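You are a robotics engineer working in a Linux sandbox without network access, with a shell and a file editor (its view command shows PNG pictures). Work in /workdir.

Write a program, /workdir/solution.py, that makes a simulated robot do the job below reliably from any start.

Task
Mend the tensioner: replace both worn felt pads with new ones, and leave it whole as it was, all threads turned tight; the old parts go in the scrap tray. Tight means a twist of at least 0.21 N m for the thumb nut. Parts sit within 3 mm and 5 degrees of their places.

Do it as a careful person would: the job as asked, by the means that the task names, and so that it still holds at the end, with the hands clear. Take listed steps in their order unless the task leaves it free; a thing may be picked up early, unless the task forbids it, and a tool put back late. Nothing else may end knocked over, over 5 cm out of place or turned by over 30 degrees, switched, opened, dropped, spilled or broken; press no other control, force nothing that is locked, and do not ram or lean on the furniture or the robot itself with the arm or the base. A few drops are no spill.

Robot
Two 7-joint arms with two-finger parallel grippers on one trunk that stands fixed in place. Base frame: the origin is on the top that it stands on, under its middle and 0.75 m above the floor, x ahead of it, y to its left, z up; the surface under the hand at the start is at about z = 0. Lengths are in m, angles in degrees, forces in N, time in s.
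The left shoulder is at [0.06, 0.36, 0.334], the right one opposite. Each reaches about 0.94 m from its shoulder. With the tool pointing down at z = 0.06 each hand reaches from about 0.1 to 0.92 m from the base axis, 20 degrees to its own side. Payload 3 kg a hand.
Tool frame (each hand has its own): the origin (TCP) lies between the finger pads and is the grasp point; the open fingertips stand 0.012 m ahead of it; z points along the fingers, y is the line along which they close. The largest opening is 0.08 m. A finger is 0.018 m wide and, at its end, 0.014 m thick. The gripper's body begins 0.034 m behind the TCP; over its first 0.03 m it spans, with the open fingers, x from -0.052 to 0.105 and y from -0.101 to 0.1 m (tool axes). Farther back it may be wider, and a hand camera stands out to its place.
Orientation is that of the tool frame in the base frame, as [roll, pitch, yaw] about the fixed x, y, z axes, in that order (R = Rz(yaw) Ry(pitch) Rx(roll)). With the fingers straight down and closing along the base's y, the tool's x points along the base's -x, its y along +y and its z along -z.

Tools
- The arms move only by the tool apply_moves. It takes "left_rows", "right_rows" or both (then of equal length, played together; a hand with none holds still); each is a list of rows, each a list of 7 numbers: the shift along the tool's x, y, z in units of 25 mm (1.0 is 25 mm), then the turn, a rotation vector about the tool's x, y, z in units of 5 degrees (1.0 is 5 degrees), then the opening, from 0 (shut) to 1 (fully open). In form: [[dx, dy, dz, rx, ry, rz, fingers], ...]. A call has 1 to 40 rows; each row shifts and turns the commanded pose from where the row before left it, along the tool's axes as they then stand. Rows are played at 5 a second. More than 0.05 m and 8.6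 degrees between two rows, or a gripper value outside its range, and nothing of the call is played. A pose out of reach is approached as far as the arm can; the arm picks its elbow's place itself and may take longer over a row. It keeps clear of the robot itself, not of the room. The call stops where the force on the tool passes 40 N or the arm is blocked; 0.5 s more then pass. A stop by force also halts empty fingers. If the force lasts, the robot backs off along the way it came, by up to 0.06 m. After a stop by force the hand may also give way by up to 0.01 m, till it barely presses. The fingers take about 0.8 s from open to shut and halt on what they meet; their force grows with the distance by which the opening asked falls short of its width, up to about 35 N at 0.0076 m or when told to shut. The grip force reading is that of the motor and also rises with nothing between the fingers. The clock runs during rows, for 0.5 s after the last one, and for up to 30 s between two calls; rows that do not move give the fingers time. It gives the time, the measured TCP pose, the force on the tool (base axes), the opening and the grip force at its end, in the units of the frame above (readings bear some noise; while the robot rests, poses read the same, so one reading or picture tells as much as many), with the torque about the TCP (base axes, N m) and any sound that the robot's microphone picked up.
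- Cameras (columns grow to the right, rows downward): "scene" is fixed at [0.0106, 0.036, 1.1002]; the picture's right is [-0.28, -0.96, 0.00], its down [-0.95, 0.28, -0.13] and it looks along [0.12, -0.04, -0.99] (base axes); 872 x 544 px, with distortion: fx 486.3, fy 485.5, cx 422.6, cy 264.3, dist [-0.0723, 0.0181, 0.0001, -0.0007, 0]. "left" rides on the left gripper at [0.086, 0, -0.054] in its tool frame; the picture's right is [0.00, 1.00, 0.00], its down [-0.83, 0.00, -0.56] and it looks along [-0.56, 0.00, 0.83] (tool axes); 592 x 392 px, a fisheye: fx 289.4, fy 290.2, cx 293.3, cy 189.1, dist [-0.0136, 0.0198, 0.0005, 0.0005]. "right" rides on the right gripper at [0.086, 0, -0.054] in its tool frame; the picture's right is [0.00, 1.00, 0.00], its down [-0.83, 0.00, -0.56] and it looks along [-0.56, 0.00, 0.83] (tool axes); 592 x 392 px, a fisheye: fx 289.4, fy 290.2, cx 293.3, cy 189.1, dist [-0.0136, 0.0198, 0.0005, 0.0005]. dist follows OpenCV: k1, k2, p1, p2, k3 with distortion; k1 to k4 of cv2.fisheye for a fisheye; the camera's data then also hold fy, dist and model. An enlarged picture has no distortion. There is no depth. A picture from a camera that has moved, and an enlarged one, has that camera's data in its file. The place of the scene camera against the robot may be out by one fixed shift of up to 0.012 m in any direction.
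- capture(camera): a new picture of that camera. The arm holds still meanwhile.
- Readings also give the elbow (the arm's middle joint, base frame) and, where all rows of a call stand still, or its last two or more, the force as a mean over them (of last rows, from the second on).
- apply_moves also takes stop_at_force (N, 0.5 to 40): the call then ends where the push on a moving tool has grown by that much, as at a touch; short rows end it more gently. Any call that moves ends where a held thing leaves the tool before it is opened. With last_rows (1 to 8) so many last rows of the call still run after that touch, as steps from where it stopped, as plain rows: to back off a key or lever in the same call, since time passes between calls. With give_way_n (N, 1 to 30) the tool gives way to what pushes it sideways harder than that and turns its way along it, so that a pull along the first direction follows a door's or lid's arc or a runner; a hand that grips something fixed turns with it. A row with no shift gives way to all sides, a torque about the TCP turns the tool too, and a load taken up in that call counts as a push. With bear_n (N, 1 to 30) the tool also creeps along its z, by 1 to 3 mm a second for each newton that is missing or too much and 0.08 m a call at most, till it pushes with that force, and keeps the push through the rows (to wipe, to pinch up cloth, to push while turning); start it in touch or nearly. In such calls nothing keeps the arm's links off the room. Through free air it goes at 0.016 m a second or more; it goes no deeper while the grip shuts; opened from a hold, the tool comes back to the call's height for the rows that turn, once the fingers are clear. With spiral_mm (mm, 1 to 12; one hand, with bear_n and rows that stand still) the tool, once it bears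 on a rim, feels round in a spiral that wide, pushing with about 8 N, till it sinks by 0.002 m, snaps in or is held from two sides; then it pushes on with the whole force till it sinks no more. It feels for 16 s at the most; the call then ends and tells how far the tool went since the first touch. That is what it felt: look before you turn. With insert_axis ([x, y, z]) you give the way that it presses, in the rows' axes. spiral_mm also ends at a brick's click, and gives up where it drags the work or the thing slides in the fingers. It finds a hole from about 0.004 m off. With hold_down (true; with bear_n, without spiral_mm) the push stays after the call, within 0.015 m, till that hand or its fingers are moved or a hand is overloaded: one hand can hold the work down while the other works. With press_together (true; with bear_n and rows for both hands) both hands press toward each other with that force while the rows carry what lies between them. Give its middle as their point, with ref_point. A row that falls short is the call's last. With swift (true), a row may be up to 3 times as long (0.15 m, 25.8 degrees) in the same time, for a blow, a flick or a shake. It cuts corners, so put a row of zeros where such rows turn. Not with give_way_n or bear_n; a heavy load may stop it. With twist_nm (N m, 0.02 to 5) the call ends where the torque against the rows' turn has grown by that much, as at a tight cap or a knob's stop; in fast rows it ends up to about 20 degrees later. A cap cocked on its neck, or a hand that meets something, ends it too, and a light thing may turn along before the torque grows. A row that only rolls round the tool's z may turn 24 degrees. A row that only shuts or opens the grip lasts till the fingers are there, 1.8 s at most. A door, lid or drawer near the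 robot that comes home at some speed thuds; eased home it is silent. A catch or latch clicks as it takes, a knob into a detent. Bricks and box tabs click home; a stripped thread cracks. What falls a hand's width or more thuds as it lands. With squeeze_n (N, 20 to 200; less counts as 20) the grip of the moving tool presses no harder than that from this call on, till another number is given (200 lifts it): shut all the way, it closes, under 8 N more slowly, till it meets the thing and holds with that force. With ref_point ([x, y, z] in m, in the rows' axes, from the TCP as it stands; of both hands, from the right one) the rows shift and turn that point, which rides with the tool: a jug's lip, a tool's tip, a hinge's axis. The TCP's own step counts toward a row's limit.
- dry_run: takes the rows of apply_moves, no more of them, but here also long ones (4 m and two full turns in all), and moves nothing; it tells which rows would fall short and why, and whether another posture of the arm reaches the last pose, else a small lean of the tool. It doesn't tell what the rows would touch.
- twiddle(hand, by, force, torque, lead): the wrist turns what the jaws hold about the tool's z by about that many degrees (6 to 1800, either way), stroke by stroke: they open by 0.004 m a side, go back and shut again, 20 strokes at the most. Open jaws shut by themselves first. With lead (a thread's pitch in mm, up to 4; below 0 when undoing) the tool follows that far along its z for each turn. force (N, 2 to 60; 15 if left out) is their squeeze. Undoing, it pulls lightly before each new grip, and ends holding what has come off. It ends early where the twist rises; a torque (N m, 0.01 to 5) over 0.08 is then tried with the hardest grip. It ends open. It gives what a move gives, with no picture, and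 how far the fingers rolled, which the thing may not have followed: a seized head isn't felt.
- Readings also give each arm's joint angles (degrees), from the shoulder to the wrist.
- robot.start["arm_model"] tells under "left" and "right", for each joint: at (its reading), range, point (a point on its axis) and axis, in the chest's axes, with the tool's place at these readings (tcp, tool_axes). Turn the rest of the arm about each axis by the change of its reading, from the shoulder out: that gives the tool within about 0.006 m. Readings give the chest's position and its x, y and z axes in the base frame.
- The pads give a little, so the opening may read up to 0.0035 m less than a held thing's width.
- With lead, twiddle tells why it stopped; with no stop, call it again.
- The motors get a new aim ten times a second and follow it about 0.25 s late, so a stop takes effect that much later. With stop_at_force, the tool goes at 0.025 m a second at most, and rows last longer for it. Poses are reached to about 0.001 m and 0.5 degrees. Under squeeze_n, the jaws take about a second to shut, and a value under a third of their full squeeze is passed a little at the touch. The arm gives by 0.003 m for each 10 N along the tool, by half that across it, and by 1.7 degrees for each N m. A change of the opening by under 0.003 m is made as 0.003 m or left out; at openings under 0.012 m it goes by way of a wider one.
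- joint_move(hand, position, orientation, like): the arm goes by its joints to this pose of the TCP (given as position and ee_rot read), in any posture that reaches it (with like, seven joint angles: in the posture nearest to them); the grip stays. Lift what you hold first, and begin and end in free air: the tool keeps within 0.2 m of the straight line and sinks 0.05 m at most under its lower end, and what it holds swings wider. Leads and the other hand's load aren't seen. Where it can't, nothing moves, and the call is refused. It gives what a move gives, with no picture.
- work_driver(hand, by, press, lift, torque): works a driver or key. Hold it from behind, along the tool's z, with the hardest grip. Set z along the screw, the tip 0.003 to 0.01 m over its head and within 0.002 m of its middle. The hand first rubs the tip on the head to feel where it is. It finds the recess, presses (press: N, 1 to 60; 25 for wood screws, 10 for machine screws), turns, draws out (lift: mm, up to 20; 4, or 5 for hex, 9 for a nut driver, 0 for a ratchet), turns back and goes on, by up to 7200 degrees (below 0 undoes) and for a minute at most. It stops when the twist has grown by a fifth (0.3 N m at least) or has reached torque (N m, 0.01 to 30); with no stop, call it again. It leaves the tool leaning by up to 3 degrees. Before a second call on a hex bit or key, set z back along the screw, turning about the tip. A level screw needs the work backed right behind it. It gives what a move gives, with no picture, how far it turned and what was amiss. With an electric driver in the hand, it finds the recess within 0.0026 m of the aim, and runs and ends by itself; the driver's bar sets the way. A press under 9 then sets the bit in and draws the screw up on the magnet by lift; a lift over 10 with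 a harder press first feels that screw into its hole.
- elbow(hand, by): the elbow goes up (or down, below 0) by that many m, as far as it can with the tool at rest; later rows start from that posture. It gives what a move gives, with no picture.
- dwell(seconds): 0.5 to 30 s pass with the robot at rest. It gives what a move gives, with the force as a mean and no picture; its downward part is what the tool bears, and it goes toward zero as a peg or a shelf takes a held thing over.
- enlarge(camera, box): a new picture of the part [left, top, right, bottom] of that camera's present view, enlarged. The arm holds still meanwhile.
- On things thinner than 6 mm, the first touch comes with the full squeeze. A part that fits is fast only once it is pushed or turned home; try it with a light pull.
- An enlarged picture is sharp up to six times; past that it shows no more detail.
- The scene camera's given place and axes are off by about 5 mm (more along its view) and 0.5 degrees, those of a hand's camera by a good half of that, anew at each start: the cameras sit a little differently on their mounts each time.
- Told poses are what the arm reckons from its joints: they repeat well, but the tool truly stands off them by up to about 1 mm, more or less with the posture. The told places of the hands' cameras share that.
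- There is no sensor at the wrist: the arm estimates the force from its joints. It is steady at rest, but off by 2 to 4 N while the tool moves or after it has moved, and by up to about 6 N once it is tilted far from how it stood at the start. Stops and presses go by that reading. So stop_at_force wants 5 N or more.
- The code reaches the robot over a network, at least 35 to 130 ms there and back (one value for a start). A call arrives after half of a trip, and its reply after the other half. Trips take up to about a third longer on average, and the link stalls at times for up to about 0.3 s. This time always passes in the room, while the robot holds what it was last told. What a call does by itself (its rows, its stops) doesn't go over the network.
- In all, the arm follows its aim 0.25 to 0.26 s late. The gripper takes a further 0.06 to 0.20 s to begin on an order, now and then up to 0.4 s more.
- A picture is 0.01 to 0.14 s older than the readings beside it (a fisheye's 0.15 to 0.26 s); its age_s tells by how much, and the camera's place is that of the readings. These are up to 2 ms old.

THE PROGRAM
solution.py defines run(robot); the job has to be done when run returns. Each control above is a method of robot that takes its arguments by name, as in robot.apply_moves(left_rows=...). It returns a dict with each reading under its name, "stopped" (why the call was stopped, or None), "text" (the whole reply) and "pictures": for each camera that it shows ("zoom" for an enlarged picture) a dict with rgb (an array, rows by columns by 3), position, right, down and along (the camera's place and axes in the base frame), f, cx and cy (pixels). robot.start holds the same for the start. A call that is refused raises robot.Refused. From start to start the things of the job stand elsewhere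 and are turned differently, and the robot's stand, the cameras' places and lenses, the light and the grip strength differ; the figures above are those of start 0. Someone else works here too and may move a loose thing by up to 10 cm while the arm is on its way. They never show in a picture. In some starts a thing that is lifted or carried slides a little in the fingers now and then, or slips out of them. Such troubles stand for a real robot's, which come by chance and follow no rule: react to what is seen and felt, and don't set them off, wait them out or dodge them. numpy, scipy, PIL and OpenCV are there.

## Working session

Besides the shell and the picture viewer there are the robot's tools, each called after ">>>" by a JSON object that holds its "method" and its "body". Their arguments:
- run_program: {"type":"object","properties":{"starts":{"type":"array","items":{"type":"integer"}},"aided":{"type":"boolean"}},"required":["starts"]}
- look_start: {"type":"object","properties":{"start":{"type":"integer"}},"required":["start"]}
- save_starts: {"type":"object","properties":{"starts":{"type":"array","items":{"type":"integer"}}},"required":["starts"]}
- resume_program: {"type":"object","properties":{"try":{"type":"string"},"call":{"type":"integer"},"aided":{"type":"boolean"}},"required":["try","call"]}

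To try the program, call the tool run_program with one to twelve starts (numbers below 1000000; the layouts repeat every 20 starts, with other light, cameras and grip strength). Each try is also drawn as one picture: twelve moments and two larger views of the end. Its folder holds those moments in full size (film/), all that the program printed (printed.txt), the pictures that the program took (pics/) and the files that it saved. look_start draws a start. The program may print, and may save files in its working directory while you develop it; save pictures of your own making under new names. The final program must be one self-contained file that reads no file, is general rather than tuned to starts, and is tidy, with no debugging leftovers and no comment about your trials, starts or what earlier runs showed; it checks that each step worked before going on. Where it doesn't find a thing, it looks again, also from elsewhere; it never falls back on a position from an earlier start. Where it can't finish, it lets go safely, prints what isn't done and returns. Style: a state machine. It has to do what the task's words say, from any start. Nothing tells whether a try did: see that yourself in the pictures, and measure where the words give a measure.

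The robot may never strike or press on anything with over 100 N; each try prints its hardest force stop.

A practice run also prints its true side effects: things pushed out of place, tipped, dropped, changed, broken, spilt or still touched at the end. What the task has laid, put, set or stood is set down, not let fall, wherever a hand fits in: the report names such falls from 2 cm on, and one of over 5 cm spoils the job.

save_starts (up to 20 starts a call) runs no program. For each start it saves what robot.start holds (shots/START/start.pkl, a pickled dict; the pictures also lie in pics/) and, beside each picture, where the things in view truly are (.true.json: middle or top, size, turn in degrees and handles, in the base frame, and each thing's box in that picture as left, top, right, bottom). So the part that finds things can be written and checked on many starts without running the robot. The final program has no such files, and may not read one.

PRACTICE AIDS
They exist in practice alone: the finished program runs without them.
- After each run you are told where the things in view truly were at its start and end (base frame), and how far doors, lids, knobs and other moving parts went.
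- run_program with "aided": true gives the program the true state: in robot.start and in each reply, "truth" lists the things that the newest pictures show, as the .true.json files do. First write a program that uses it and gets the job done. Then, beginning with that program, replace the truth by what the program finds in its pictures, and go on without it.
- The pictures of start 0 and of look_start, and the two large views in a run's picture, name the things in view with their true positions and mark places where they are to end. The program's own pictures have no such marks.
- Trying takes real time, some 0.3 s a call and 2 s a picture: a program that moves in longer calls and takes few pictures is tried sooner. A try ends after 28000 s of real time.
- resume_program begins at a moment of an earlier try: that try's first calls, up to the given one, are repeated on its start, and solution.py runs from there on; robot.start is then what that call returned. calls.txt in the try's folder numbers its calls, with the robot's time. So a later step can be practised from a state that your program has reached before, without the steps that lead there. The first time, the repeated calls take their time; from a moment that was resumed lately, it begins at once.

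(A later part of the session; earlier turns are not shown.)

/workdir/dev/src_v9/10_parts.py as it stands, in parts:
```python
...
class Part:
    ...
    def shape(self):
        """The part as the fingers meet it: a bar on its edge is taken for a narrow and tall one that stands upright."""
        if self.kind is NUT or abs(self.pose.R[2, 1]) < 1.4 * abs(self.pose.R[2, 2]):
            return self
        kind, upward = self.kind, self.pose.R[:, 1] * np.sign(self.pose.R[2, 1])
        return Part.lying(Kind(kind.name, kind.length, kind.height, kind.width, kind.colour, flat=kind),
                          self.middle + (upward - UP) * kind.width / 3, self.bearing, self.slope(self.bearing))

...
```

>>> {"method": "run_program", "body": {"starts": [1040,1041,1042,1043,1044,1045,1046,1047,1048,1049]}}

```text
start 1040: the program ran to its end; ended at 890 s after 595 calls; force stops 2, the hardest at 40 N; side effects: none; picture: runs/078_start1040/film.png
truly, at the start (base frame, m): felt pad middle [0.059, 0.227, 0.005], turned -160.0 degrees; felt pad middle [0.285, 0.264, 0.005], turned -146.0 degrees; pressure plate middle [0.287, 0.08, 0.052], turned -90.0 degrees; wire guard middle [0.287, 0.08, 0.06], turned -90.0 degrees; thumb nut middle [0.287, 0.112, 0.072], turned -90.0 degrees; thumb nut middle [0.287, 0.048, 0.072], turned -90.0 degrees; worn felt pad middle [0.287, 0.08, 0.033], turned -90.0 degrees; worn felt pad middle [0.287, 0.08, 0.043], turned -90.0 degrees; scrap tray top [0.307, -0.21, 0.004], turned -90.0 degrees; leaflet middle [0.542, 0.116, 0.133], turned -90.0 degrees
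truly, at the end (base frame, m): felt pad middle [0.287, 0.081, 0.033], turned -90.0 degrees; pressure plate middle [0.287, 0.08, 0.052], turned -90.0 degrees; wire guard middle [0.287, 0.08, 0.06], turned -90.0 degrees; thumb nut middle [0.287, 0.048, 0.072], turned -110.0 degrees; thumb nut middle [0.287, 0.112, 0.072], turned -113.0 degrees; worn felt pad middle [0.304, -0.232, 0.009], turned 0.0 degrees; worn felt pad middle [0.319, -0.187, 0.009], turned -1.0 degrees; scrap tray top [0.307, -0.21, 0.004], turned -90.0 degrees; scrap tray middle [0.307, -0.21, 0.014], turned -90.0 degrees
Trouble in fetch: the fingers did not shut on the new pad
A thumb nut is tight, at 0.49 N m.
A thumb nut is tight, at 0.43 N m.
The tensioner is mended.

start 1041: the program ran to its end; ended at 898 s after 551 calls; force stops 0; side effects: none; picture: runs/078_start1041/film.png
truly, at the start (base frame, m): felt pad middle [0.374, 0.242, 0.005], turned 108.0 degrees; felt pad middle [0.207, 0.12, 0.005], turned -106.0 degrees; wire guard middle [0.287, -0.02, 0.06], turned -90.0 degrees; thumb nut middle [0.287, 0.012, 0.072], turned -90.0 degrees; thumb nut middle [0.287, -0.052, 0.072], turned -90.0 degrees; scrap tray top [0.307, -0.31, 0.004], turned -90.0 degrees; leaflet middle [0.566, 0.032, 0.133], turned -87.0 degrees; stock carton middle [0.647, -0.54, 0.05], turned -87.0 degrees; scrap tray middle [0.307, -0.31, 0.014], turned -90.0 degrees
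truly, at the end (base frame, m): felt pad middle [0.287, -0.021, 0.043], turned 90.0 degrees; felt pad middle [0.287, -0.021, 0.033], turned -90.0 degrees; wire guard middle [0.287, -0.02, 0.06], turned -90.0 degrees; thumb nut middle [0.287, -0.052, 0.072], turned -110.0 degrees; thumb nut middle [0.287, 0.012, 0.072], turned -112.0 degrees; worn felt pad middle [0.315, -0.334, 0.009], turned 180.0 degrees; worn felt pad middle [0.316, -0.285, 0.009], turned 180.0 degrees; scrap tray top [0.307, -0.31, 0.004], turned -90.0 degrees; scrap tray middle [0.307, -0.31, 0.014], turned -90.0 degrees; leaflet middle [0.566, 0.032, 0.133], turned -87.0 degrees
A thumb nut is tight, at 0.41 N m.
A thumb nut is tight, at 0.39 N m.
The tensioner is mended.

start 1042: the program ran to its end; ended at 897 s after 559 calls; force stops 0; side effects: none; picture: runs/078_start1042/film.png
truly, at the start (base frame, m): felt pad middle [0.188, 0.248, 0.005], turned -31.0 degrees; felt pad middle [0.382, 0.24, 0.005], turned 130.0 degrees; wire guard middle [0.287, 0.08, 0.06], turned -90.0 degrees; thumb nut middle [0.287, 0.112, 0.072], turned -90.0 degrees; thumb nut middle [0.287, 0.048, 0.072], turned -90.0 degrees; worn felt pad middle [0.287, 0.08, 0.033], turned -90.0 degrees; scrap tray top [0.307, -0.21, 0.004], turned -90.0 degrees; leaflet middle [0.54, 0.002, 0.133], turned -88.0 degrees; stock carton middle [0.647, -0.44, 0.05], turned -87.0 degrees; scrap tray middle [0.307, -0.21, 0.014], turned -90.0 degrees
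truly, at the end (base frame, m): felt pad middle [0.287, 0.08, 0.033], turned -90.0 degrees; felt pad middle [0.287, 0.08, 0.043], turned -90.0 degrees; wire guard middle [0.287, 0.08, 0.06], turned -90.0 degrees; thumb nut middle [0.287, 0.048, 0.072], turned -112.0 degrees; thumb nut middle [0.287, 0.112, 0.072], turned 60.0 degrees; worn felt pad middle [0.306, -0.232, 0.019], turned -2.0 degrees; worn felt pad middle [0.308, -0.237, 0.009], turned 8.0 degrees; scrap tray top [0.307, -0.21, 0.004], turned -90.0 degrees; scrap tray middle [0.307, -0.21, 0.014], turned -90.0 degrees; leaflet middle [0.54, 0.002, 0.133], turned -88.0 degrees
Trouble in set_aside: the thumb nut has left the fingers
Trouble in set_aside: stopped in row 31 (right hand): the held thing left the tool; the commanded pose is now the measured one
A thumb nut is tight, at 0.35 N m.
A thumb nut is tight, at 0.36 N m.
The tensioner is mended.

start 1043: the program ran to its end; ended at 848 s after 513 calls; force stops 0; side effects: none; picture: runs/078_start1043/film.png
truly, at the start (base frame, m): felt pad middle [0.119, 0.167, 0.005], turned -85.0 degrees; felt pad middle [0.403, 0.153, 0.005], turned -73.0 degrees; pressure plate middle [0.287, -0.02, 0.052], turned -90.0 degrees; wire guard middle [0.287, -0.02, 0.06], turned -90.0 degrees; thumb nut middle [0.287, 0.012, 0.072], turned -90.0 degrees; thumb nut middle [0.287, -0.052, 0.072], turned -90.0 degrees; worn felt pad middle [0.287, -0.02, 0.033], turned -90.0 degrees; worn felt pad middle [0.287, -0.02, 0.043], turned -90.0 degrees; scrap tray top [0.307, -0.31, 0.004], turned -90.0 degrees; leaflet middle [0.589, -0.108, 0.133], turned -80.0 degrees; scrap tray middle [0.307, -0.31, 0.014], turned -90.0 degrees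; stock carton middle [0.647, -0.54, 0.05], turned -87.0 degrees
truly, at the end (base frame, m): felt pad middle [0.287, -0.02, 0.033], turned -90.0 degrees; pressure plate middle [0.286, -0.02, 0.052], turned -90.0 degrees; wire guard middle [0.287, -0.02, 0.06], turned -90.0 degrees; thumb nut middle [0.287, -0.052, 0.072], turned -106.0 degrees; thumb nut middle [0.287, 0.012, 0.072], turned -112.0 degrees; worn felt pad middle [0.314, -0.288, 0.019], turned -180.0 degrees; worn felt pad middle [0.317, -0.297, 0.009], turned -91.0 degrees; scrap tray top [0.307, -0.31, 0.004], turned -90.0 degrees; leaflet middle [0.589, -0.108, 0.133], turned -80.0 degrees; scrap tray middle [0.307, -0.31, 0.014], turned -90.0 degrees
Trouble in lift_off: the worn pad has left the fingers
A thumb nut is tight, at 0.48 N m.
A thumb nut is tight, at 0.57 N m.
The tensioner is mended.

start 1044: the program ran to its end; ended at 851 s after 540 calls; force stops 0; side effects: none; picture: runs/078_start1044/film.png
truly, at the start (base frame, m): felt pad middle [0.093, 0.159, 0.005], turned -30.0 degrees; felt pad middle [0.304, 0.292, 0.005], turned -30.0 degrees; pressure plate middle [0.237, 0.13, 0.052], turned -90.0 degrees; wire guard middle [0.237, 0.13, 0.06], turned -90.0 degrees; thumb nut middle [0.237, 0.162, 0.072], turned -90.0 degrees; thumb nut middle [0.237, 0.098, 0.072], turned -90.0 degrees; worn felt pad middle [0.237, 0.13, 0.033], turned -90.0 degrees; worn felt pad middle [0.237, 0.13, 0.043], turned -90.0 degrees; scrap tray top [0.257, -0.16, 0.004], turned -90.0 degrees; leaflet middle [0.533, 0.029, 0.133], turned -84.0 degrees; scrap tray middle [0.257, -0.16, 0.014], turned -90.0 degrees
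truly, at the end (base frame, m): felt pad middle [0.237, 0.13, 0.033], turned -90.0 degrees; felt pad middle [0.237, 0.13, 0.043], turned -90.0 degrees; pressure plate middle [0.237, 0.13, 0.052], turned -90.0 degrees; wire guard middle [0.237, 0.129, 0.06], turned -90.0 degrees; thumb nut middle [0.237, 0.098, 0.072], turned -111.0 degrees; thumb nut middle [0.237, 0.162, 0.072], turned -116.0 degrees; worn felt pad middle [0.256, -0.186, 0.009], turned 179.0 degrees; worn felt pad middle [0.268, -0.135, 0.009], turned 0.0 degrees; scrap tray top [0.257, -0.16, 0.004], turned -90.0 degrees; scrap tray middle [0.257, -0.16, 0.014], turned -90.0 degrees; leaflet middle [0.533, 0.029, 0.133], turned -84.0 degrees; stock carton middle [0.597, -0.39, 0.05], turned -87.0 degrees
A thumb nut is tight, at 0.44 N m.
A thumb nut is tight, at 0.41 N m.
The tensioner is mended.

start 1045: the program ran to its end; ended at 803 s after 480 calls; force stops 0; side effects: none; picture: runs/078_start1045/film.png
truly, at the start (base frame, m): felt pad middle [0.12, 0.102, 0.005], turned 104.0 degrees; felt pad middle [0.292, 0.202, 0.005], turned 26.0 degrees; pressure plate middle [0.287, 0.03, 0.052], turned -90.0 degrees; wire guard middle [0.287, 0.03, 0.06], turned -90.0 degrees; thumb nut middle [0.287, 0.062, 0.072], turned -90.0 degrees; thumb nut middle [0.287, -0.002, 0.072], turned -90.0 degrees; worn felt pad middle [0.287, 0.03, 0.033], turned -90.0 degrees; worn felt pad middle [0.287, 0.03, 0.043], turned -90.0 degrees; scrap tray top [0.307, -0.26, 0.004], turned -90.0 degrees; leaflet middle [0.537, -0.101, 0.133], turned -103.0 degrees; scrap tray middle [0.307, -0.26, 0.014], turned -90.0 degrees; stock carton middle [0.647, -0.49, 0.05], turned -87.0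 degrees
truly, at the end (base frame, m): felt pad middle [0.287, 0.031, 0.033], turned 90.0 degrees; felt pad middle [0.287, 0.03, 0.043], turned 90.0 degrees; pressure plate middle [0.288, 0.03, 0.052], turned -90.0 degrees; wire guard middle [0.287, 0.03, 0.06], turned -90.0 degrees; thumb nut middle [0.287, -0.002, 0.072], turned -112.0 degrees; thumb nut middle [0.287, 0.062, 0.072], turned -117.0 degrees; worn felt pad middle [0.319, -0.239, 0.019], turned 180.0 degrees; worn felt pad middle [0.318, -0.239, 0.009], turned 180.0 degrees; scrap tray top [0.307, -0.26, 0.004], turned -90.0 degrees; leaflet middle [0.537, -0.101, 0.133], turned -103.0 degrees; scrap tray middle [0.307, -0.26, 0.014], turned -90.0 degrees
A thumb nut is tight, at 0.32 N m.
A thumb nut is tight, at 0.52 N m.
The tensioner is mended.

start 1046: the program ran to its end; ended at 813 s after 521 calls; force stops 0; side effects: none; picture: runs/078_start1046/film.png
truly, at the start (base frame, m): felt pad middle [0.383, 0.369, 0.005], turned -66.0 degrees; felt pad middle [0.163, 0.22, 0.005], turned 10.0 degrees; pressure plate middle [0.287, 0.18, 0.052], turned -90.0 degrees; wire guard middle [0.287, 0.18, 0.06], turned -90.0 degrees; thumb nut middle [0.287, 0.212, 0.072], turned -90.0 degrees; thumb nut middle [0.287, 0.148, 0.072], turned -90.0 degrees; worn felt pad middle [0.287, 0.18, 0.033], turned -90.0 degrees; worn felt pad middle [0.287, 0.18, 0.043], turned -90.0 degrees; scrap tray top [0.307, -0.11, 0.004], turned -90.0 degrees; leaflet middle [0.56, 0.287, 0.133], turned -91.0 degrees
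truly, at the end (base frame, m): felt pad middle [0.287, 0.181, 0.043], turned 90.0 degrees; felt pad middle [0.287, 0.18, 0.033], turned 90.0 degrees; pressure plate middle [0.287, 0.18, 0.052], turned -90.0 degrees; wire guard middle [0.286, 0.179, 0.06], turned -90.0 degrees; thumb nut middle [0.287, 0.148, 0.072], turned -112.0 degrees; thumb nut middle [0.287, 0.212, 0.072], turned -113.0 degrees; worn felt pad middle [0.307, -0.135, 0.009], turned -180.0 degrees; worn felt pad middle [0.308, -0.085, 0.009], turned 0.0 degrees; scrap tray top [0.307, -0.11, 0.004], turned -90.0 degrees; scrap tray middle [0.307, -0.11, 0.014], turned -90.0 degrees; stock carton middle [0.647, -0.34, 0.05], turned -87.0 degrees
A thumb nut is tight, at 0.45 N m.
A thumb nut is tight, at 0.33 N m.
The tensioner is mended.

start 1047: the program ran to its end; ended at 877 s after 558 calls; force stops 0; side effects: none; picture: runs/078_start1047/film.png
truly, at the start (base frame, m): felt pad middle [0.122, 0.163, 0.005], turned 136.0 degrees; felt pad middle [0.304, 0.252, 0.005], turned -143.0 degrees; pressure plate middle [0.237, 0.08, 0.052], turned -90.0 degrees; wire guard middle [0.237, 0.08, 0.06], turned -90.0 degrees; thumb nut middle [0.237, 0.112, 0.072], turned -90.0 degrees; thumb nut middle [0.237, 0.048, 0.072], turned -90.0 degrees; worn felt pad middle [0.237, 0.08, 0.033], turned -90.0 degrees; worn felt pad middle [0.237, 0.08, 0.043], turned -90.0 degrees; scrap tray top [0.257, -0.21, 0.004], turned -90.0 degrees; leaflet middle [0.499, 0.137, 0.133], turned -91.0 degrees
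truly, at the end (base frame, m): felt pad middle [0.237, 0.08, 0.033], turned 90.0 degrees; felt pad middle [0.237, 0.081, 0.043], turned -90.0 degrees; pressure plate middle [0.237, 0.08, 0.052], turned -90.0 degrees; wire guard middle [0.238, 0.08, 0.06], turned -90.0 degrees; thumb nut middle [0.237, 0.048, 0.072], turned -111.0 degrees; thumb nut middle [0.237, 0.112, 0.072], turned -115.0 degrees; worn felt pad middle [0.261, -0.231, 0.009], turned 0.0 degrees; worn felt pad middle [0.257, -0.19, 0.009], turned 180.0 degrees; scrap tray top [0.257, -0.21, 0.004], turned -90.0 degrees; scrap tray middle [0.257, -0.21, 0.014], turned -90.0 degrees
A thumb nut is tight, at 0.46 N m.
A thumb nut is tight, at 0.38 N m.
The tensioner is mended.

start 1048: the program ran to its end; ended at 835 s after 545 calls; force stops 0; side effects: none; picture: runs/078_start1048/film.png
truly, at the start (base frame, m): felt pad middle [0.361, 0.269, 0.005], turned 64.0 degrees; felt pad middle [0.152, 0.062, 0.005], turned -168.0 degrees; pressure plate middle [0.287, 0.08, 0.052], turned -90.0 degrees; wire guard middle [0.287, 0.08, 0.06], turned -90.0 degrees; thumb nut middle [0.287, 0.112, 0.072], turned -90.0 degrees; thumb nut middle [0.287, 0.048, 0.072], turned -90.0 degrees; worn felt pad middle [0.287, 0.08, 0.033], turned -90.0 degrees; worn felt pad middle [0.287, 0.08, 0.043], turned -90.0 degrees; scrap tray top [0.307, -0.21, 0.004], turned -90.0 degrees; leaflet middle [0.612, 0.175, 0.133], turned -85.0 degrees; stock carton middle [0.647, -0.44, 0.05], turned -87.0 degrees
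truly, at the end (base frame, m): felt pad middle [0.287, 0.081, 0.043], turned 90.0 degrees; felt pad middle [0.287, 0.081, 0.033], turned -90.0 degrees; pressure plate middle [0.288, 0.081, 0.052], turned -90.0 degrees; wire guard middle [0.287, 0.08, 0.06], turned -90.0 degrees; thumb nut middle [0.287, 0.048, 0.072], turned -125.0 degrees; thumb nut middle [0.287, 0.112, 0.072], turned -129.0 degrees; worn felt pad middle [0.305, -0.232, 0.009], turned 0.0 degrees; worn felt pad middle [0.318, -0.187, 0.009], turned 0.0 degrees; scrap tray top [0.307, -0.21, 0.004], turned -90.0 degrees; scrap tray middle [0.307, -0.21, 0.014], turned -90.0 degrees
A thumb nut is tight, at 0.49 N m.
Trouble in fetch: stopped in row 5 (right hand): the held thing left the tool; the commanded pose is now the measured one
A thumb nut is tight, at 0.52 N m.
The tensioner is mended.

start 1049: the program ran to its end; ended at 914 s after 606 calls; force stops 0; side effects: none; picture: runs/078_start1049/film.png
truly, at the start (base frame, m): felt pad middle [0.358, 0.208, 0.005], turned 172.0 degrees; felt pad middle [0.152, 0.034, 0.005], turned -11.0 degrees; pressure plate middle [0.287, 0.03, 0.052], turned -90.0 degrees; wire guard middle [0.287, 0.03, 0.06], turned -90.0 degrees; thumb nut middle [0.287, 0.062, 0.072], turned -90.0 degrees; thumb nut middle [0.287, -0.002, 0.072], turned -90.0 degrees; worn felt pad middle [0.287, 0.03, 0.033], turned -90.0 degrees; worn felt pad middle [0.287, 0.03, 0.043], turned -90.0 degrees; scrap tray top [0.307, -0.26, 0.004], turned -90.0 degrees; leaflet middle [0.588, -0.033, 0.133], turned -80.0 degrees; scrap tray middle [0.307, -0.26, 0.014], turned -90.0 degrees; stock carton middle [0.647, -0.49, 0.05], turned -87.0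 degrees
truly, at the end (base frame, m): felt pad middle [0.287, 0.03, 0.033], turned 90.0 degrees; felt pad middle [0.287, 0.029, 0.043], turned -90.0 degrees; pressure plate middle [0.287, 0.03, 0.052], turned -90.0 degrees; wire guard middle [0.287, 0.03, 0.06], turned 90.0 degrees; thumb nut middle [0.287, -0.002, 0.072], turned -111.0 degrees; thumb nut middle [0.287, 0.062, 0.072], turned -115.0 degrees; worn felt pad middle [0.314, -0.283, 0.009], turned 1.0 degrees; worn felt pad middle [0.317, -0.238, 0.009], turned -180.0 degrees; scrap tray top [0.307, -0.26, 0.004], turned -90.0 degrees; scrap tray middle [0.307, -0.26, 0.014], turned -90.0 degrees; leaflet middle [0.588, -0.033, 0.133], turned -80.0 degrees
Trouble in fit_part: stopped in row 16 (right hand): the held thing left the tool; the commanded pose is now the measured one
Trouble in fetch: the fingers did not shut on the wire guard
A thumb nut is tight, at 0.54 N m.
A thumb nut is tight, at 0.55 N m.
The tensioner is mended.
```

```bash
cd /workdir; ls runs/078_start1049/film | tail -4; python - <<'E'
import cv2,numpy as np,glob,os
tiles=[]
for s in range(1040,1050):
    fs=sorted(glob.glob(f'runs/078_start{s}/pics/*_right.png'),key=lambda f:int(os.path.basename(f).split('_')[0]))
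    im=cv2.imread(fs[-1]); h,w=im.shape[:2]
    t=cv2.resize(im[60:300,150:450],(400,320),interpolation=cv2.INTER_CUBIC)
    cv2.putText(t,str(s),(5,22),0,0.7,(255,255,255),2); tiles.append(t)
fs=sorted(glob.glob('runs/078_start1049/pics/*_right.png'),key=lambda f:int(os.path.basename(f).split('_')[0]))
for f in (fs[3],fs[5]):
    t=cv2.resize(cv2.imread(f)[60:300,150:450],(400,320),interpolation=cv2.INTER_CUBIC); cv2.putText(t,'1049 before',(5,22),0,0.7,(255,255,255),2); tiles.append(t)
cv2.imwrite('/tmp/ends.png',np.vstack([np.hstack(tiles[i:i+4]) for i in (0,4,8)]))
E
```

```text
08_553s.png
09_689s.png
10_810s.png
11_914s.png
```

View /tmp/ends.png

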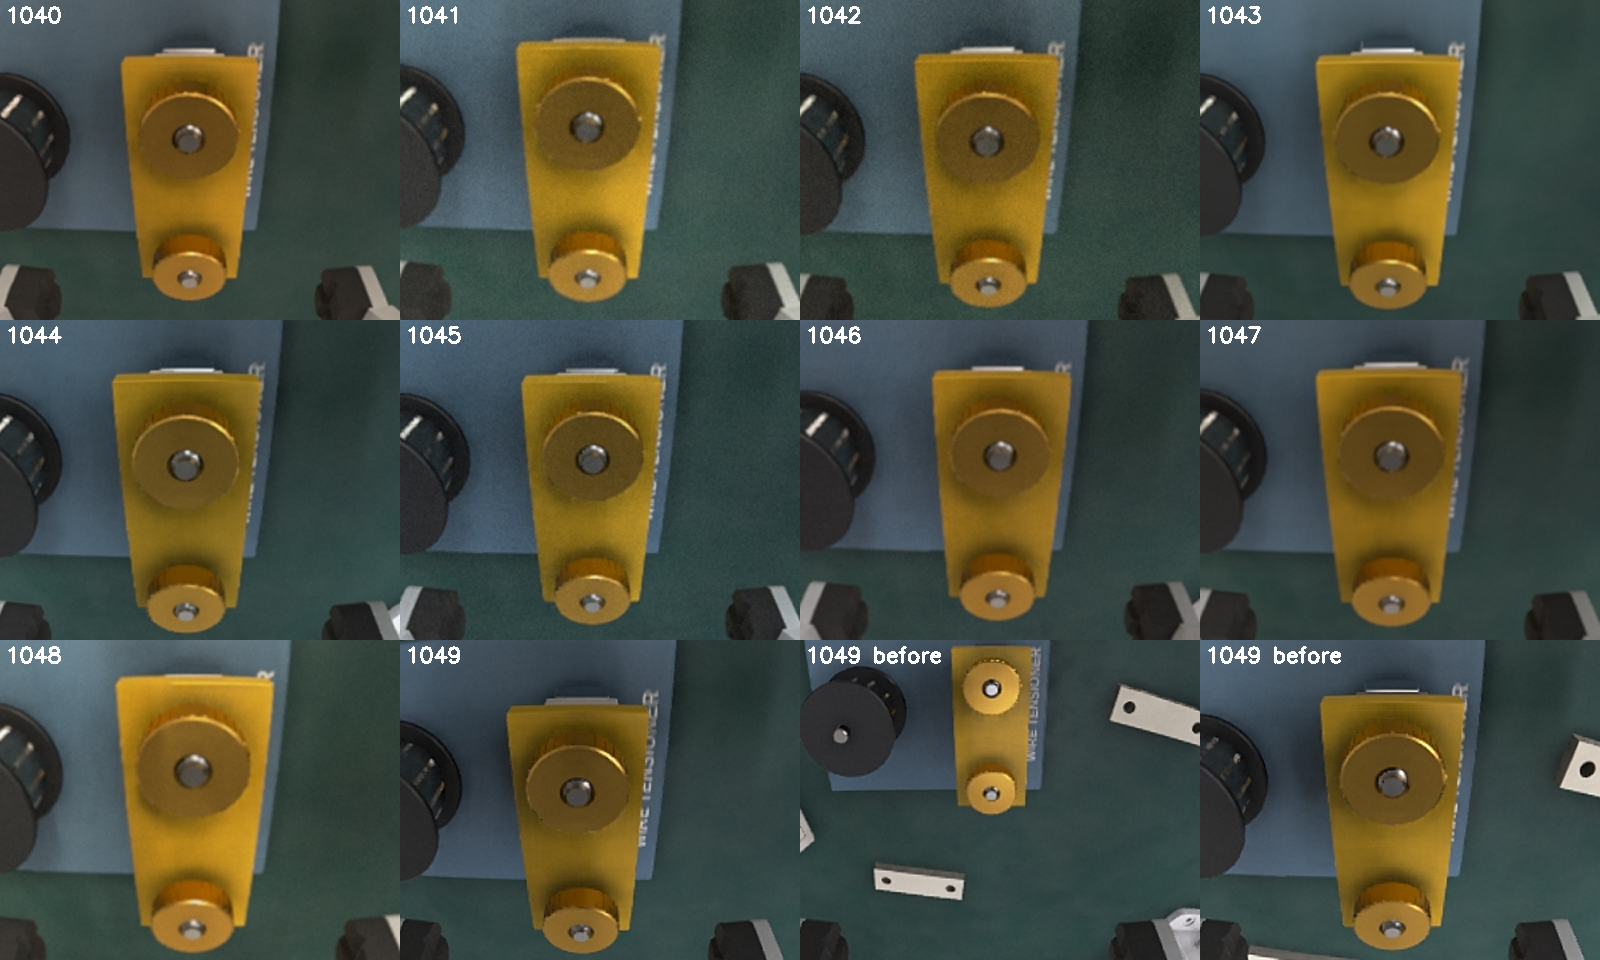

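View /workdir/runs/078_start1049/film.png

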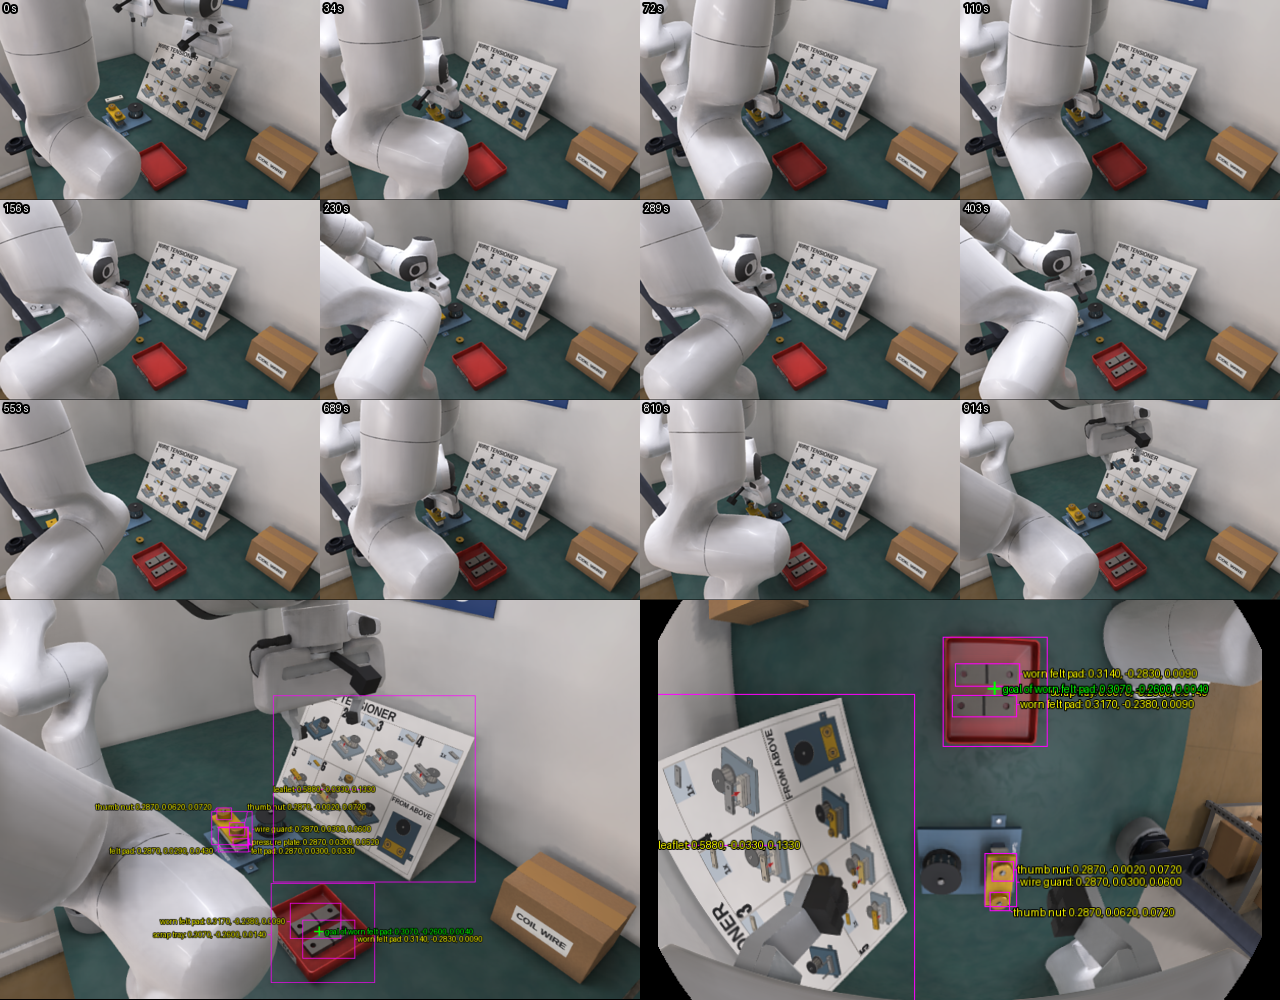

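>>> {"method": "run_program", "body": {"starts": [1050,1051,1052,1053,1054,1055,1056,1057,1058,1059]}}

```text
start 1050: the program ran to its end; ended at 810 s after 514 calls; force stops 0; side effects: none; picture: runs/079_start1050/film.png
truly, at the start (base frame, m): felt pad middle [0.225, 0.305, 0.005], turned 159.0 degrees; felt pad middle [0.353, 0.158, 0.005], turned 137.0 degrees; pressure plate middle [0.287, -0.02, 0.052], turned -90.0 degrees; wire guard middle [0.287, -0.02, 0.06], turned -90.0 degrees; thumb nut middle [0.287, 0.012, 0.072], turned -90.0 degrees; thumb nut middle [0.287, -0.052, 0.072], turned -90.0 degrees; worn felt pad middle [0.287, -0.02, 0.033], turned -90.0 degrees; worn felt pad middle [0.287, -0.02, 0.043], turned -90.0 degrees; scrap tray top [0.307, -0.31, 0.004], turned -90.0 degrees; leaflet middle [0.572, -0.073, 0.133], turned -92.0 degrees; stock carton middle [0.647, -0.54, 0.05], turned -87.0 degrees
truly, at the end (base frame, m): felt pad middle [0.287, -0.02, 0.033], turned 90.0 degrees; wire guard middle [0.287, -0.02, 0.06], turned -90.0 degrees; thumb nut middle [0.287, -0.052, 0.072], turned -98.0 degrees; thumb nut middle [0.287, 0.012, 0.072], turned -107.0 degrees; worn felt pad middle [0.316, -0.335, 0.009], turned 179.0 degrees; worn felt pad middle [0.316, -0.286, 0.009], turned 180.0 degrees; scrap tray top [0.307, -0.31, 0.004], turned -90.0 degrees; leaflet middle [0.572, -0.073, 0.133], turned -92.0 degrees; scrap tray middle [0.307, -0.31, 0.014], turned -90.0 degrees
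A thumb nut is tight, at 0.42 N m.
A thumb nut is tight, at 0.36 N m.
The tensioner is mended.

start 1051: the program ran to its end; ended at 868 s after 530 calls; force stops 0; side effects: none; picture: runs/079_start1051/film.png
truly, at the start (base frame, m): felt pad middle [0.164, 0.147, 0.005], turned -100.0 degrees; felt pad middle [0.337, 0.305, 0.005], turned -125.0 degrees; pressure plate middle [0.287, 0.08, 0.052], turned -90.0 degrees; wire guard middle [0.287, 0.08, 0.06], turned -90.0 degrees; thumb nut middle [0.287, 0.112, 0.072], turned -90.0 degrees; thumb nut middle [0.287, 0.048, 0.072], turned -90.0 degrees; worn felt pad middle [0.287, 0.08, 0.033], turned -90.0 degrees; worn felt pad middle [0.287, 0.08, 0.043], turned -90.0 degrees; scrap tray top [0.307, -0.21, 0.004], turned -90.0 degrees; leaflet middle [0.585, 0.17, 0.133], turned -77.0 degrees; scrap tray middle [0.307, -0.21, 0.014], turned -90.0 degrees; stock carton middle [0.647, -0.44, 0.05], turned -87.0 degrees
truly, at the end (base frame, m): felt pad middle [0.287, 0.08, 0.033], turned -90.0 degrees; felt pad middle [0.287, 0.08, 0.043], turned -90.0 degrees; wire guard middle [0.288, 0.081, 0.06], turned -90.0 degrees; thumb nut middle [0.287, 0.048, 0.072], turned -111.0 degrees; thumb nut middle [0.287, 0.112, 0.072], turned -115.0 degrees; worn felt pad middle [0.304, -0.232, 0.009], turned 0.0 degrees; worn felt pad middle [0.319, -0.188, 0.009], turned 0.0 degrees; scrap tray top [0.307, -0.21, 0.004], turned -90.0 degrees; scrap tray middle [0.307, -0.21, 0.014], turned -90.0 degrees
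A thumb nut is tight, at 0.50 N m.
A thumb nut is tight, at 0.28 N m.
The tensioner is mended.

start 1052: the program ran to its end; ended at 902 s after 594 calls; force stops 0; side effects: none; picture: runs/079_start1052/film.png
truly, at the start (base frame, m): felt pad middle [0.22, 0.254, 0.005], turned -135.0 degrees; felt pad middle [0.134, 0.112, 0.005], turned 145.0 degrees; wire guard middle [0.287, 0.08, 0.06], turned -90.0 degrees; thumb nut middle [0.287, 0.112, 0.072], turned -90.0 degrees; thumb nut middle [0.287, 0.048, 0.072], turned -90.0 degrees; worn felt pad middle [0.287, 0.08, 0.033], turned -90.0 degrees; worn felt pad middle [0.287, 0.08, 0.043], turned -90.0 degrees; scrap tray top [0.307, -0.21, 0.004], turned -90.0 degrees; leaflet middle [0.579, 0.1, 0.133], turned -87.0 degrees; scrap tray middle [0.307, -0.21, 0.014], turned -90.0 degrees; stock carton middle [0.647, -0.44, 0.05], turned -87.0 degrees
truly, at the end (base frame, m): felt pad middle [0.288, 0.081, 0.033], turned -89.0 degrees; felt pad middle [0.287, 0.08, 0.043], turned 90.0 degrees; wire guard middle [0.287, 0.08, 0.06], turned -90.0 degrees; thumb nut middle [0.287, 0.048, 0.072], turned -112.0 degrees; thumb nut middle [0.287, 0.112, 0.072], turned -118.0 degrees; worn felt pad middle [0.306, -0.235, 0.019], turned -180.0 degrees; worn felt pad middle [0.312, -0.246, 0.009], turned -3.0 degrees; scrap tray top [0.307, -0.21, 0.004], turned -90.0 degrees; scrap tray middle [0.307, -0.21, 0.014], turned -90.0 degrees
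Trouble in set_aside: stopped in row 21 (right hand): the held thing left the tool; the commanded pose is now the measured one
Trouble in set_aside: stopped in row 4 (right hand): the held thing left the tool; the commanded pose is now the measured one
Trouble in lift_off: stopped in row 1 (right hand): the held thing left the tool; the commanded pose is now the measured one
A thumb nut is tight, at 0.38 N m.
A thumb nut is tight, at 0.43 N m.
The tensioner is mended.

start 1053: the program ran to its end; ended at 781 s after 479 calls; force stops 0; side effects: none; picture: runs/079_start1053/film.png
truly, at the start (base frame, m): felt pad middle [0.232, 0.227, 0.005], turned -18.0 degrees; felt pad middle [0.175, -0.013, 0.005], turned 21.0 degrees; pressure plate middle [0.287, 0.08, 0.052], turned -90.0 degrees; wire guard middle [0.287, 0.08, 0.06], turned -90.0 degrees; thumb nut middle [0.287, 0.112, 0.072], turned -90.0 degrees; thumb nut middle [0.287, 0.048, 0.072], turned -90.0 degrees; worn felt pad middle [0.287, 0.08, 0.033], turned -90.0 degrees; worn felt pad middle [0.287, 0.08, 0.043], turned -90.0 degrees; scrap tray top [0.307, -0.21, 0.004], turned -90.0 degrees; leaflet middle [0.56, 0.108, 0.133], turned -71.0 degrees; stock carton middle [0.647, -0.44, 0.05], turned -87.0 degrees
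truly, at the end (base frame, m): felt pad middle [0.287, 0.08, 0.033], turned -90.0 degrees; felt pad middle [0.287, 0.079, 0.043], turned 90.0 degrees; pressure plate middle [0.287, 0.08, 0.052], turned -90.0 degrees; wire guard middle [0.287, 0.08, 0.06], turned -90.0 degrees; thumb nut middle [0.287, 0.048, 0.072], turned -114.0 degrees; thumb nut middle [0.287, 0.112, 0.072], turned -114.0 degrees; worn felt pad middle [0.305, -0.232, 0.009], turned 0.0 degrees; worn felt pad middle [0.319, -0.188, 0.009], turned 0.0 degrees; scrap tray top [0.307, -0.21, 0.004], turned -90.0 degrees; scrap tray middle [0.307, -0.21, 0.014], turned -90.0 degrees
A thumb nut is tight, at 0.36 N m.
A thumb nut is tight, at 0.40 N m.
The tensioner is mended.

start 1054: the program ran to its end; ended at 778 s after 484 calls; force stops 0; side effects: none; picture: runs/079_start1054/film.png
truly, at the start (base frame, m): felt pad middle [0.193, 0.261, 0.005], turned 90.0 degrees; felt pad middle [0.392, 0.299, 0.005], turned 153.0 degrees; pressure plate middle [0.287, 0.08, 0.052], turned -90.0 degrees; wire guard middle [0.287, 0.08, 0.06], turned -90.0 degrees; thumb nut middle [0.287, 0.112, 0.072], turned -90.0 degrees; thumb nut middle [0.287, 0.048, 0.072], turned -90.0 degrees; worn felt pad middle [0.287, 0.08, 0.033], turned -90.0 degrees; worn felt pad middle [0.287, 0.08, 0.043], turned -90.0 degrees; scrap tray top [0.307, -0.21, 0.004], turned -90.0 degrees; leaflet middle [0.616, 0.079, 0.133], turned -93.0 degrees; scrap tray middle [0.307, -0.21, 0.014], turned -90.0 degrees
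truly, at the end (base frame, m): felt pad middle [0.287, 0.08, 0.033], turned 89.0 degrees; felt pad middle [0.287, 0.08, 0.043], turned 90.0 degrees; pressure plate middle [0.288, 0.081, 0.052], turned -90.0 degrees; wire guard middle [0.287, 0.079, 0.06], turned -90.0 degrees; thumb nut middle [0.287, 0.048, 0.072], turned -111.0 degrees; thumb nut middle [0.287, 0.112, 0.072], turned -112.0 degrees; worn felt pad middle [0.304, -0.232, 0.009], turned 0.0 degrees; worn felt pad middle [0.319, -0.188, 0.009], turned 0.0 degrees; scrap tray top [0.307, -0.21, 0.004], turned -90.0 degrees; scrap tray middle [0.307, -0.21, 0.014], turned -90.0 degrees
A thumb nut is tight, at 0.42 N m.
A thumb nut is tight, at 0.40 N m.
The tensioner is mended.

start 1055: the program ran to its end; ended at 820 s after 494 calls; force stops 0; side effects: none; picture: runs/079_start1055/film.png
truly, at the start (base frame, m): felt pad middle [0.263, 0.26, 0.005], turned 122.0 degrees; felt pad middle [0.18, 0.035, 0.005], turned -72.0 degrees; pressure plate middle [0.287, 0.08, 0.052], turned -90.0 degrees; wire guard middle [0.287, 0.08, 0.06], turned -90.0 degrees; thumb nut middle [0.287, 0.112, 0.072], turned -90.0 degrees; thumb nut middle [0.287, 0.048, 0.072], turned -90.0 degrees; worn felt pad middle [0.287, 0.08, 0.033], turned -90.0 degrees; worn felt pad middle [0.287, 0.08, 0.043], turned -90.0 degrees; scrap tray top [0.307, -0.21, 0.004], turned -90.0 degrees; leaflet middle [0.541, 0.138, 0.133], turned -85.0 degrees; scrap tray middle [0.307, -0.21, 0.014], turned -90.0 degrees
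truly, at the end (base frame, m): felt pad middle [0.287, 0.08, 0.033], turned 90.0 degrees; pressure plate middle [0.287, 0.08, 0.052], turned -90.0 degrees; wire guard middle [0.286, 0.079, 0.06], turned -90.0 degrees; thumb nut middle [0.287, 0.048, 0.072], turned -100.0 degrees; thumb nut middle [0.287, 0.112, 0.072], turned -116.0 degrees; worn felt pad middle [0.306, -0.236, 0.009], turned -180.0 degrees; worn felt pad middle [0.318, -0.185, 0.009], turned -1.0 degrees; scrap tray top [0.307, -0.21, 0.004], turned -90.0 degrees; scrap tray middle [0.307, -0.21, 0.014], turned -90.0 degrees
Trouble in set_aside: stopped in row 29 (right hand): the held thing left the tool; the commanded pose is now the measured one
A thumb nut is tight, at 0.48 N m.
A thumb nut is tight, at 0.49 N m.
The tensioner is mended.

start 1056: the program ran to its end; ended at 857 s after 508 calls; force stops 0; side effects: none; picture: runs/079_start1056/film.png
truly, at the start (base frame, m): felt pad middle [0.198, 0.196, 0.005], turned 173.0 degrees; felt pad middle [0.33, 0.22, 0.005], turned -30.0 degrees; pressure plate middle [0.287, -0.02, 0.052], turned -90.0 degrees; wire guard middle [0.287, -0.02, 0.06], turned -90.0 degrees; thumb nut middle [0.287, 0.012, 0.072], turned -90.0 degrees; thumb nut middle [0.287, -0.052, 0.072], turned -90.0 degrees; worn felt pad middle [0.287, -0.02, 0.033], turned -90.0 degrees; worn felt pad middle [0.287, -0.02, 0.043], turned -90.0 degrees; scrap tray top [0.307, -0.31, 0.004], turned -90.0 degrees; leaflet middle [0.574, -0.11, 0.133], turned -92.0 degrees; stock carton middle [0.647, -0.54, 0.05], turned -87.0 degrees; scrap tray middle [0.307, -0.31, 0.014], turned -90.0 degrees
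truly, at the end (base frame, m): felt pad middle [0.287, -0.02, 0.033], turned 90.0 degrees; felt pad middle [0.288, -0.019, 0.043], turned -90.0 degrees; pressure plate middle [0.286, -0.021, 0.052], turned -90.0 degrees; wire guard middle [0.287, -0.02, 0.06], turned -90.0 degrees; thumb nut middle [0.287, -0.052, 0.072], turned -106.0 degrees; thumb nut middle [0.287, 0.012, 0.072], turned -97.0 degrees; worn felt pad middle [0.317, -0.335, 0.019], turned -178.0 degrees; worn felt pad middle [0.315, -0.341, 0.009], turned 174.0 degrees; scrap tray top [0.307, -0.31, 0.004], turned -90.0 degrees; leaflet middle [0.574, -0.11, 0.133], turned -92.0 degrees; scrap tray middle [0.307, -0.31, 0.014], turned -90.0 degrees
A thumb nut is tight, at 0.47 N m.
A thumb nut is tight, at 0.47 N m.
The tensioner is mended.

start 1057: the program ran to its end; ended at 993 s after 671 calls; force stops 0; side effects: none; picture: runs/079_start1057/film.png
truly, at the start (base frame, m): felt pad middle [0.17, 0.25, 0.005], turned 20.0 degrees; felt pad middle [0.3, 0.326, 0.005], turned -28.0 degrees; pressure plate middle [0.287, 0.08, 0.052], turned -90.0 degrees; wire guard middle [0.287, 0.08, 0.06], turned -90.0 degrees; thumb nut middle [0.287, 0.112, 0.072], turned -90.0 degrees; thumb nut middle [0.287, 0.048, 0.072], turned -90.0 degrees; worn felt pad middle [0.287, 0.08, 0.033], turned -90.0 degrees; worn felt pad middle [0.287, 0.08, 0.043], turned -90.0 degrees; scrap tray top [0.307, -0.21, 0.004], turned -90.0 degrees; leaflet middle [0.556, 0.03, 0.133], turned -81.0 degrees; scrap tray middle [0.307, -0.21, 0.014], turned -90.0 degrees; stock carton middle [0.647, -0.44, 0.05], turned -87.0 degrees
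truly, at the end (base frame, m): felt pad middle [0.287, 0.08, 0.033], turned -90.0 degrees; pressure plate middle [0.287, 0.081, 0.052], turned -90.0 degrees; wire guard middle [0.287, 0.081, 0.06], turned -90.0 degrees; thumb nut middle [0.287, 0.048, 0.072], turned -111.0 degrees; thumb nut middle [0.287, 0.112, 0.072], turned -116.0 degrees; worn felt pad middle [0.306, -0.235, 0.009], turned -180.0 degrees; worn felt pad middle [0.32, -0.186, 0.009], turned -1.0 degrees; scrap tray top [0.307, -0.21, 0.004], turned -90.0 degrees; scrap tray middle [0.307, -0.21, 0.014], turned -90.0 degrees; leaflet middle [0.556, 0.03, 0.133], turned -81.0 degrees
Trouble in fit_part: the new pad does not go down on the studs
A thumb nut is tight, at 0.54 N m.
A thumb nut is tight, at 0.46 N m.
The tensioner is mended.

start 1058: the program ran to its end; ended at 844 s after 539 calls; force stops 0; side effects: none; picture: runs/079_start1058/film.png
truly, at the start (base frame, m): felt pad middle [0.143, -0.04, 0.005], turned -96.0 degrees; felt pad middle [0.233, 0.226, 0.005], turned -165.0 degrees; pressure plate middle [0.287, 0.03, 0.052], turned -90.0 degrees; wire guard middle [0.287, 0.03, 0.06], turned -90.0 degrees; thumb nut middle [0.287, 0.062, 0.072], turned -90.0 degrees; thumb nut middle [0.287, -0.002, 0.072], turned -90.0 degrees; worn felt pad middle [0.287, 0.03, 0.033], turned -90.0 degrees; worn felt pad middle [0.287, 0.03, 0.043], turned -90.0 degrees; scrap tray top [0.307, -0.26, 0.004], turned -90.0 degrees; stock carton middle [0.647, -0.49, 0.05], turned -87.0 degrees; leaflet middle [0.605, -0.018, 0.133], turned -96.0 degrees; scrap tray middle [0.307, -0.26, 0.014], turned -90.0 degrees
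truly, at the end (base frame, m): felt pad middle [0.287, 0.03, 0.033], turned -89.0 degrees; felt pad middle [0.287, 0.03, 0.043], turned -90.0 degrees; wire guard middle [0.287, 0.03, 0.06], turned -90.0 degrees; thumb nut middle [0.287, -0.002, 0.072], turned -111.0 degrees; thumb nut middle [0.287, 0.062, 0.072], turned -116.0 degrees; worn felt pad middle [0.317, -0.282, 0.009], turned 1.0 degrees; worn felt pad middle [0.318, -0.238, 0.009], turned 180.0 degrees; scrap tray top [0.307, -0.26, 0.004], turned -90.0 degrees; scrap tray middle [0.307, -0.26, 0.014], turned -90.0 degrees; leaflet middle [0.605, -0.018, 0.133], turned -96.0 degrees
A thumb nut is tight, at 0.50 N m.
A thumb nut is tight, at 0.54 N m.
The tensioner is mended.

start 1059: the program ran to its end; ended at 1066 s after 719 calls; force stops 0; side effects: none; picture: runs/079_start1059/film.png
truly, at the start (base frame, m): felt pad middle [0.19, 0.191, 0.005], turned 98.0 degrees; felt pad middle [0.157, -0.023, 0.005], turned 141.0 degrees; wire guard middle [0.287, -0.02, 0.06], turned -90.0 degrees; thumb nut middle [0.287, 0.012, 0.072], turned -90.0 degrees; thumb nut middle [0.287, -0.052, 0.072], turned -90.0 degrees; worn felt pad middle [0.287, -0.02, 0.033], turned -90.0 degrees; scrap tray top [0.307, -0.31, 0.004], turned -90.0 degrees; leaflet middle [0.561, 0.059, 0.133], turned -81.0 degrees; stock carton middle [0.647, -0.54, 0.05], turned -87.0 degrees; scrap tray middle [0.307, -0.31, 0.014], turned -90.0 degrees
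truly, at the end (base frame, m): felt pad middle [0.287, -0.019, 0.033], turned 90.0 degrees; wire guard middle [0.287, -0.019, 0.06], turned -90.0 degrees; thumb nut middle [0.287, -0.052, 0.072], turned -115.0 degrees; thumb nut middle [0.287, 0.012, 0.072], turned -41.0 degrees; worn felt pad middle [0.316, -0.288, 0.019], turned -180.0 degrees; worn felt pad middle [0.317, -0.299, 0.009], turned -90.0 degrees; scrap tray top [0.307, -0.31, 0.004], turned -90.0 degrees; scrap tray middle [0.307, -0.31, 0.014], turned -90.0 degrees; leaflet middle [0.561, 0.059, 0.133], turned -81.0 degrees
Trouble in set_aside: stopped in row 9 (right hand): the held thing left the tool; the commanded pose is now the measured one
Trouble in fetch: the arm fell short
Trouble in set_aside: something lies where the wire guard was to go
A thumb nut is tight, at 0.58 N m.
Trouble in fetch: stopped in row 4 (right hand): the held thing left the tool; the commanded pose is now the measured one
A thumb nut is tight, at 0.36 N m.
The tensioner is mended.
```

```bash
cd /workdir; cmp solution.py dev/final_v3.py && cmp solution.py runs/079_start1059/solution.py && echo same; grep -n -i "start [0-9]\|trial\|debug\|TODO" solution.py; python - <<'E'
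import cv2,numpy as np,glob,os
tiles=[]
for s in range(1050,1060):
    fs=sorted(glob.glob(f'runs/079_start{s}/pics/*_right.png'),key=lambda f:int(os.path.basename(f).split('_')[0]))
    a=cv2.resize(cv2.imread(fs[-1])[60:300,180:420],(240,240),interpolation=cv2.INTER_CUBIC)
    F=cv2.imread(f'runs/079_start{s}/film.png'); b=cv2.resize(F[600:1000,760:1160],(240,240),interpolation=cv2.INTER_AREA)
    t=np.hstack([a,b]); cv2.putText(t,str(s),(5,22),0,0.7,(255,255,255),2); tiles.append(t)
tiles+= [np.zeros_like(tiles[0])]*2
cv2.imwrite('/tmp/ends.png',np.vstack([np.hstack(tiles[i:i+3]) for i in (0,3,6,9)]))
E
grep -l "left the" runs/07[89]_*/printed.txt | cut -d/ -f2 | tr '\n' ' '; cat runs/07[89]_*/printed.txt | grep -o "at 0\.[0-9]*" | sort | sed -n '1p;$p'
```

```text
same
078_start1042 078_start1043 078_start1048 078_start1049 079_start1052 079_start1055 079_start1059 at 0.28
at 0.58
```

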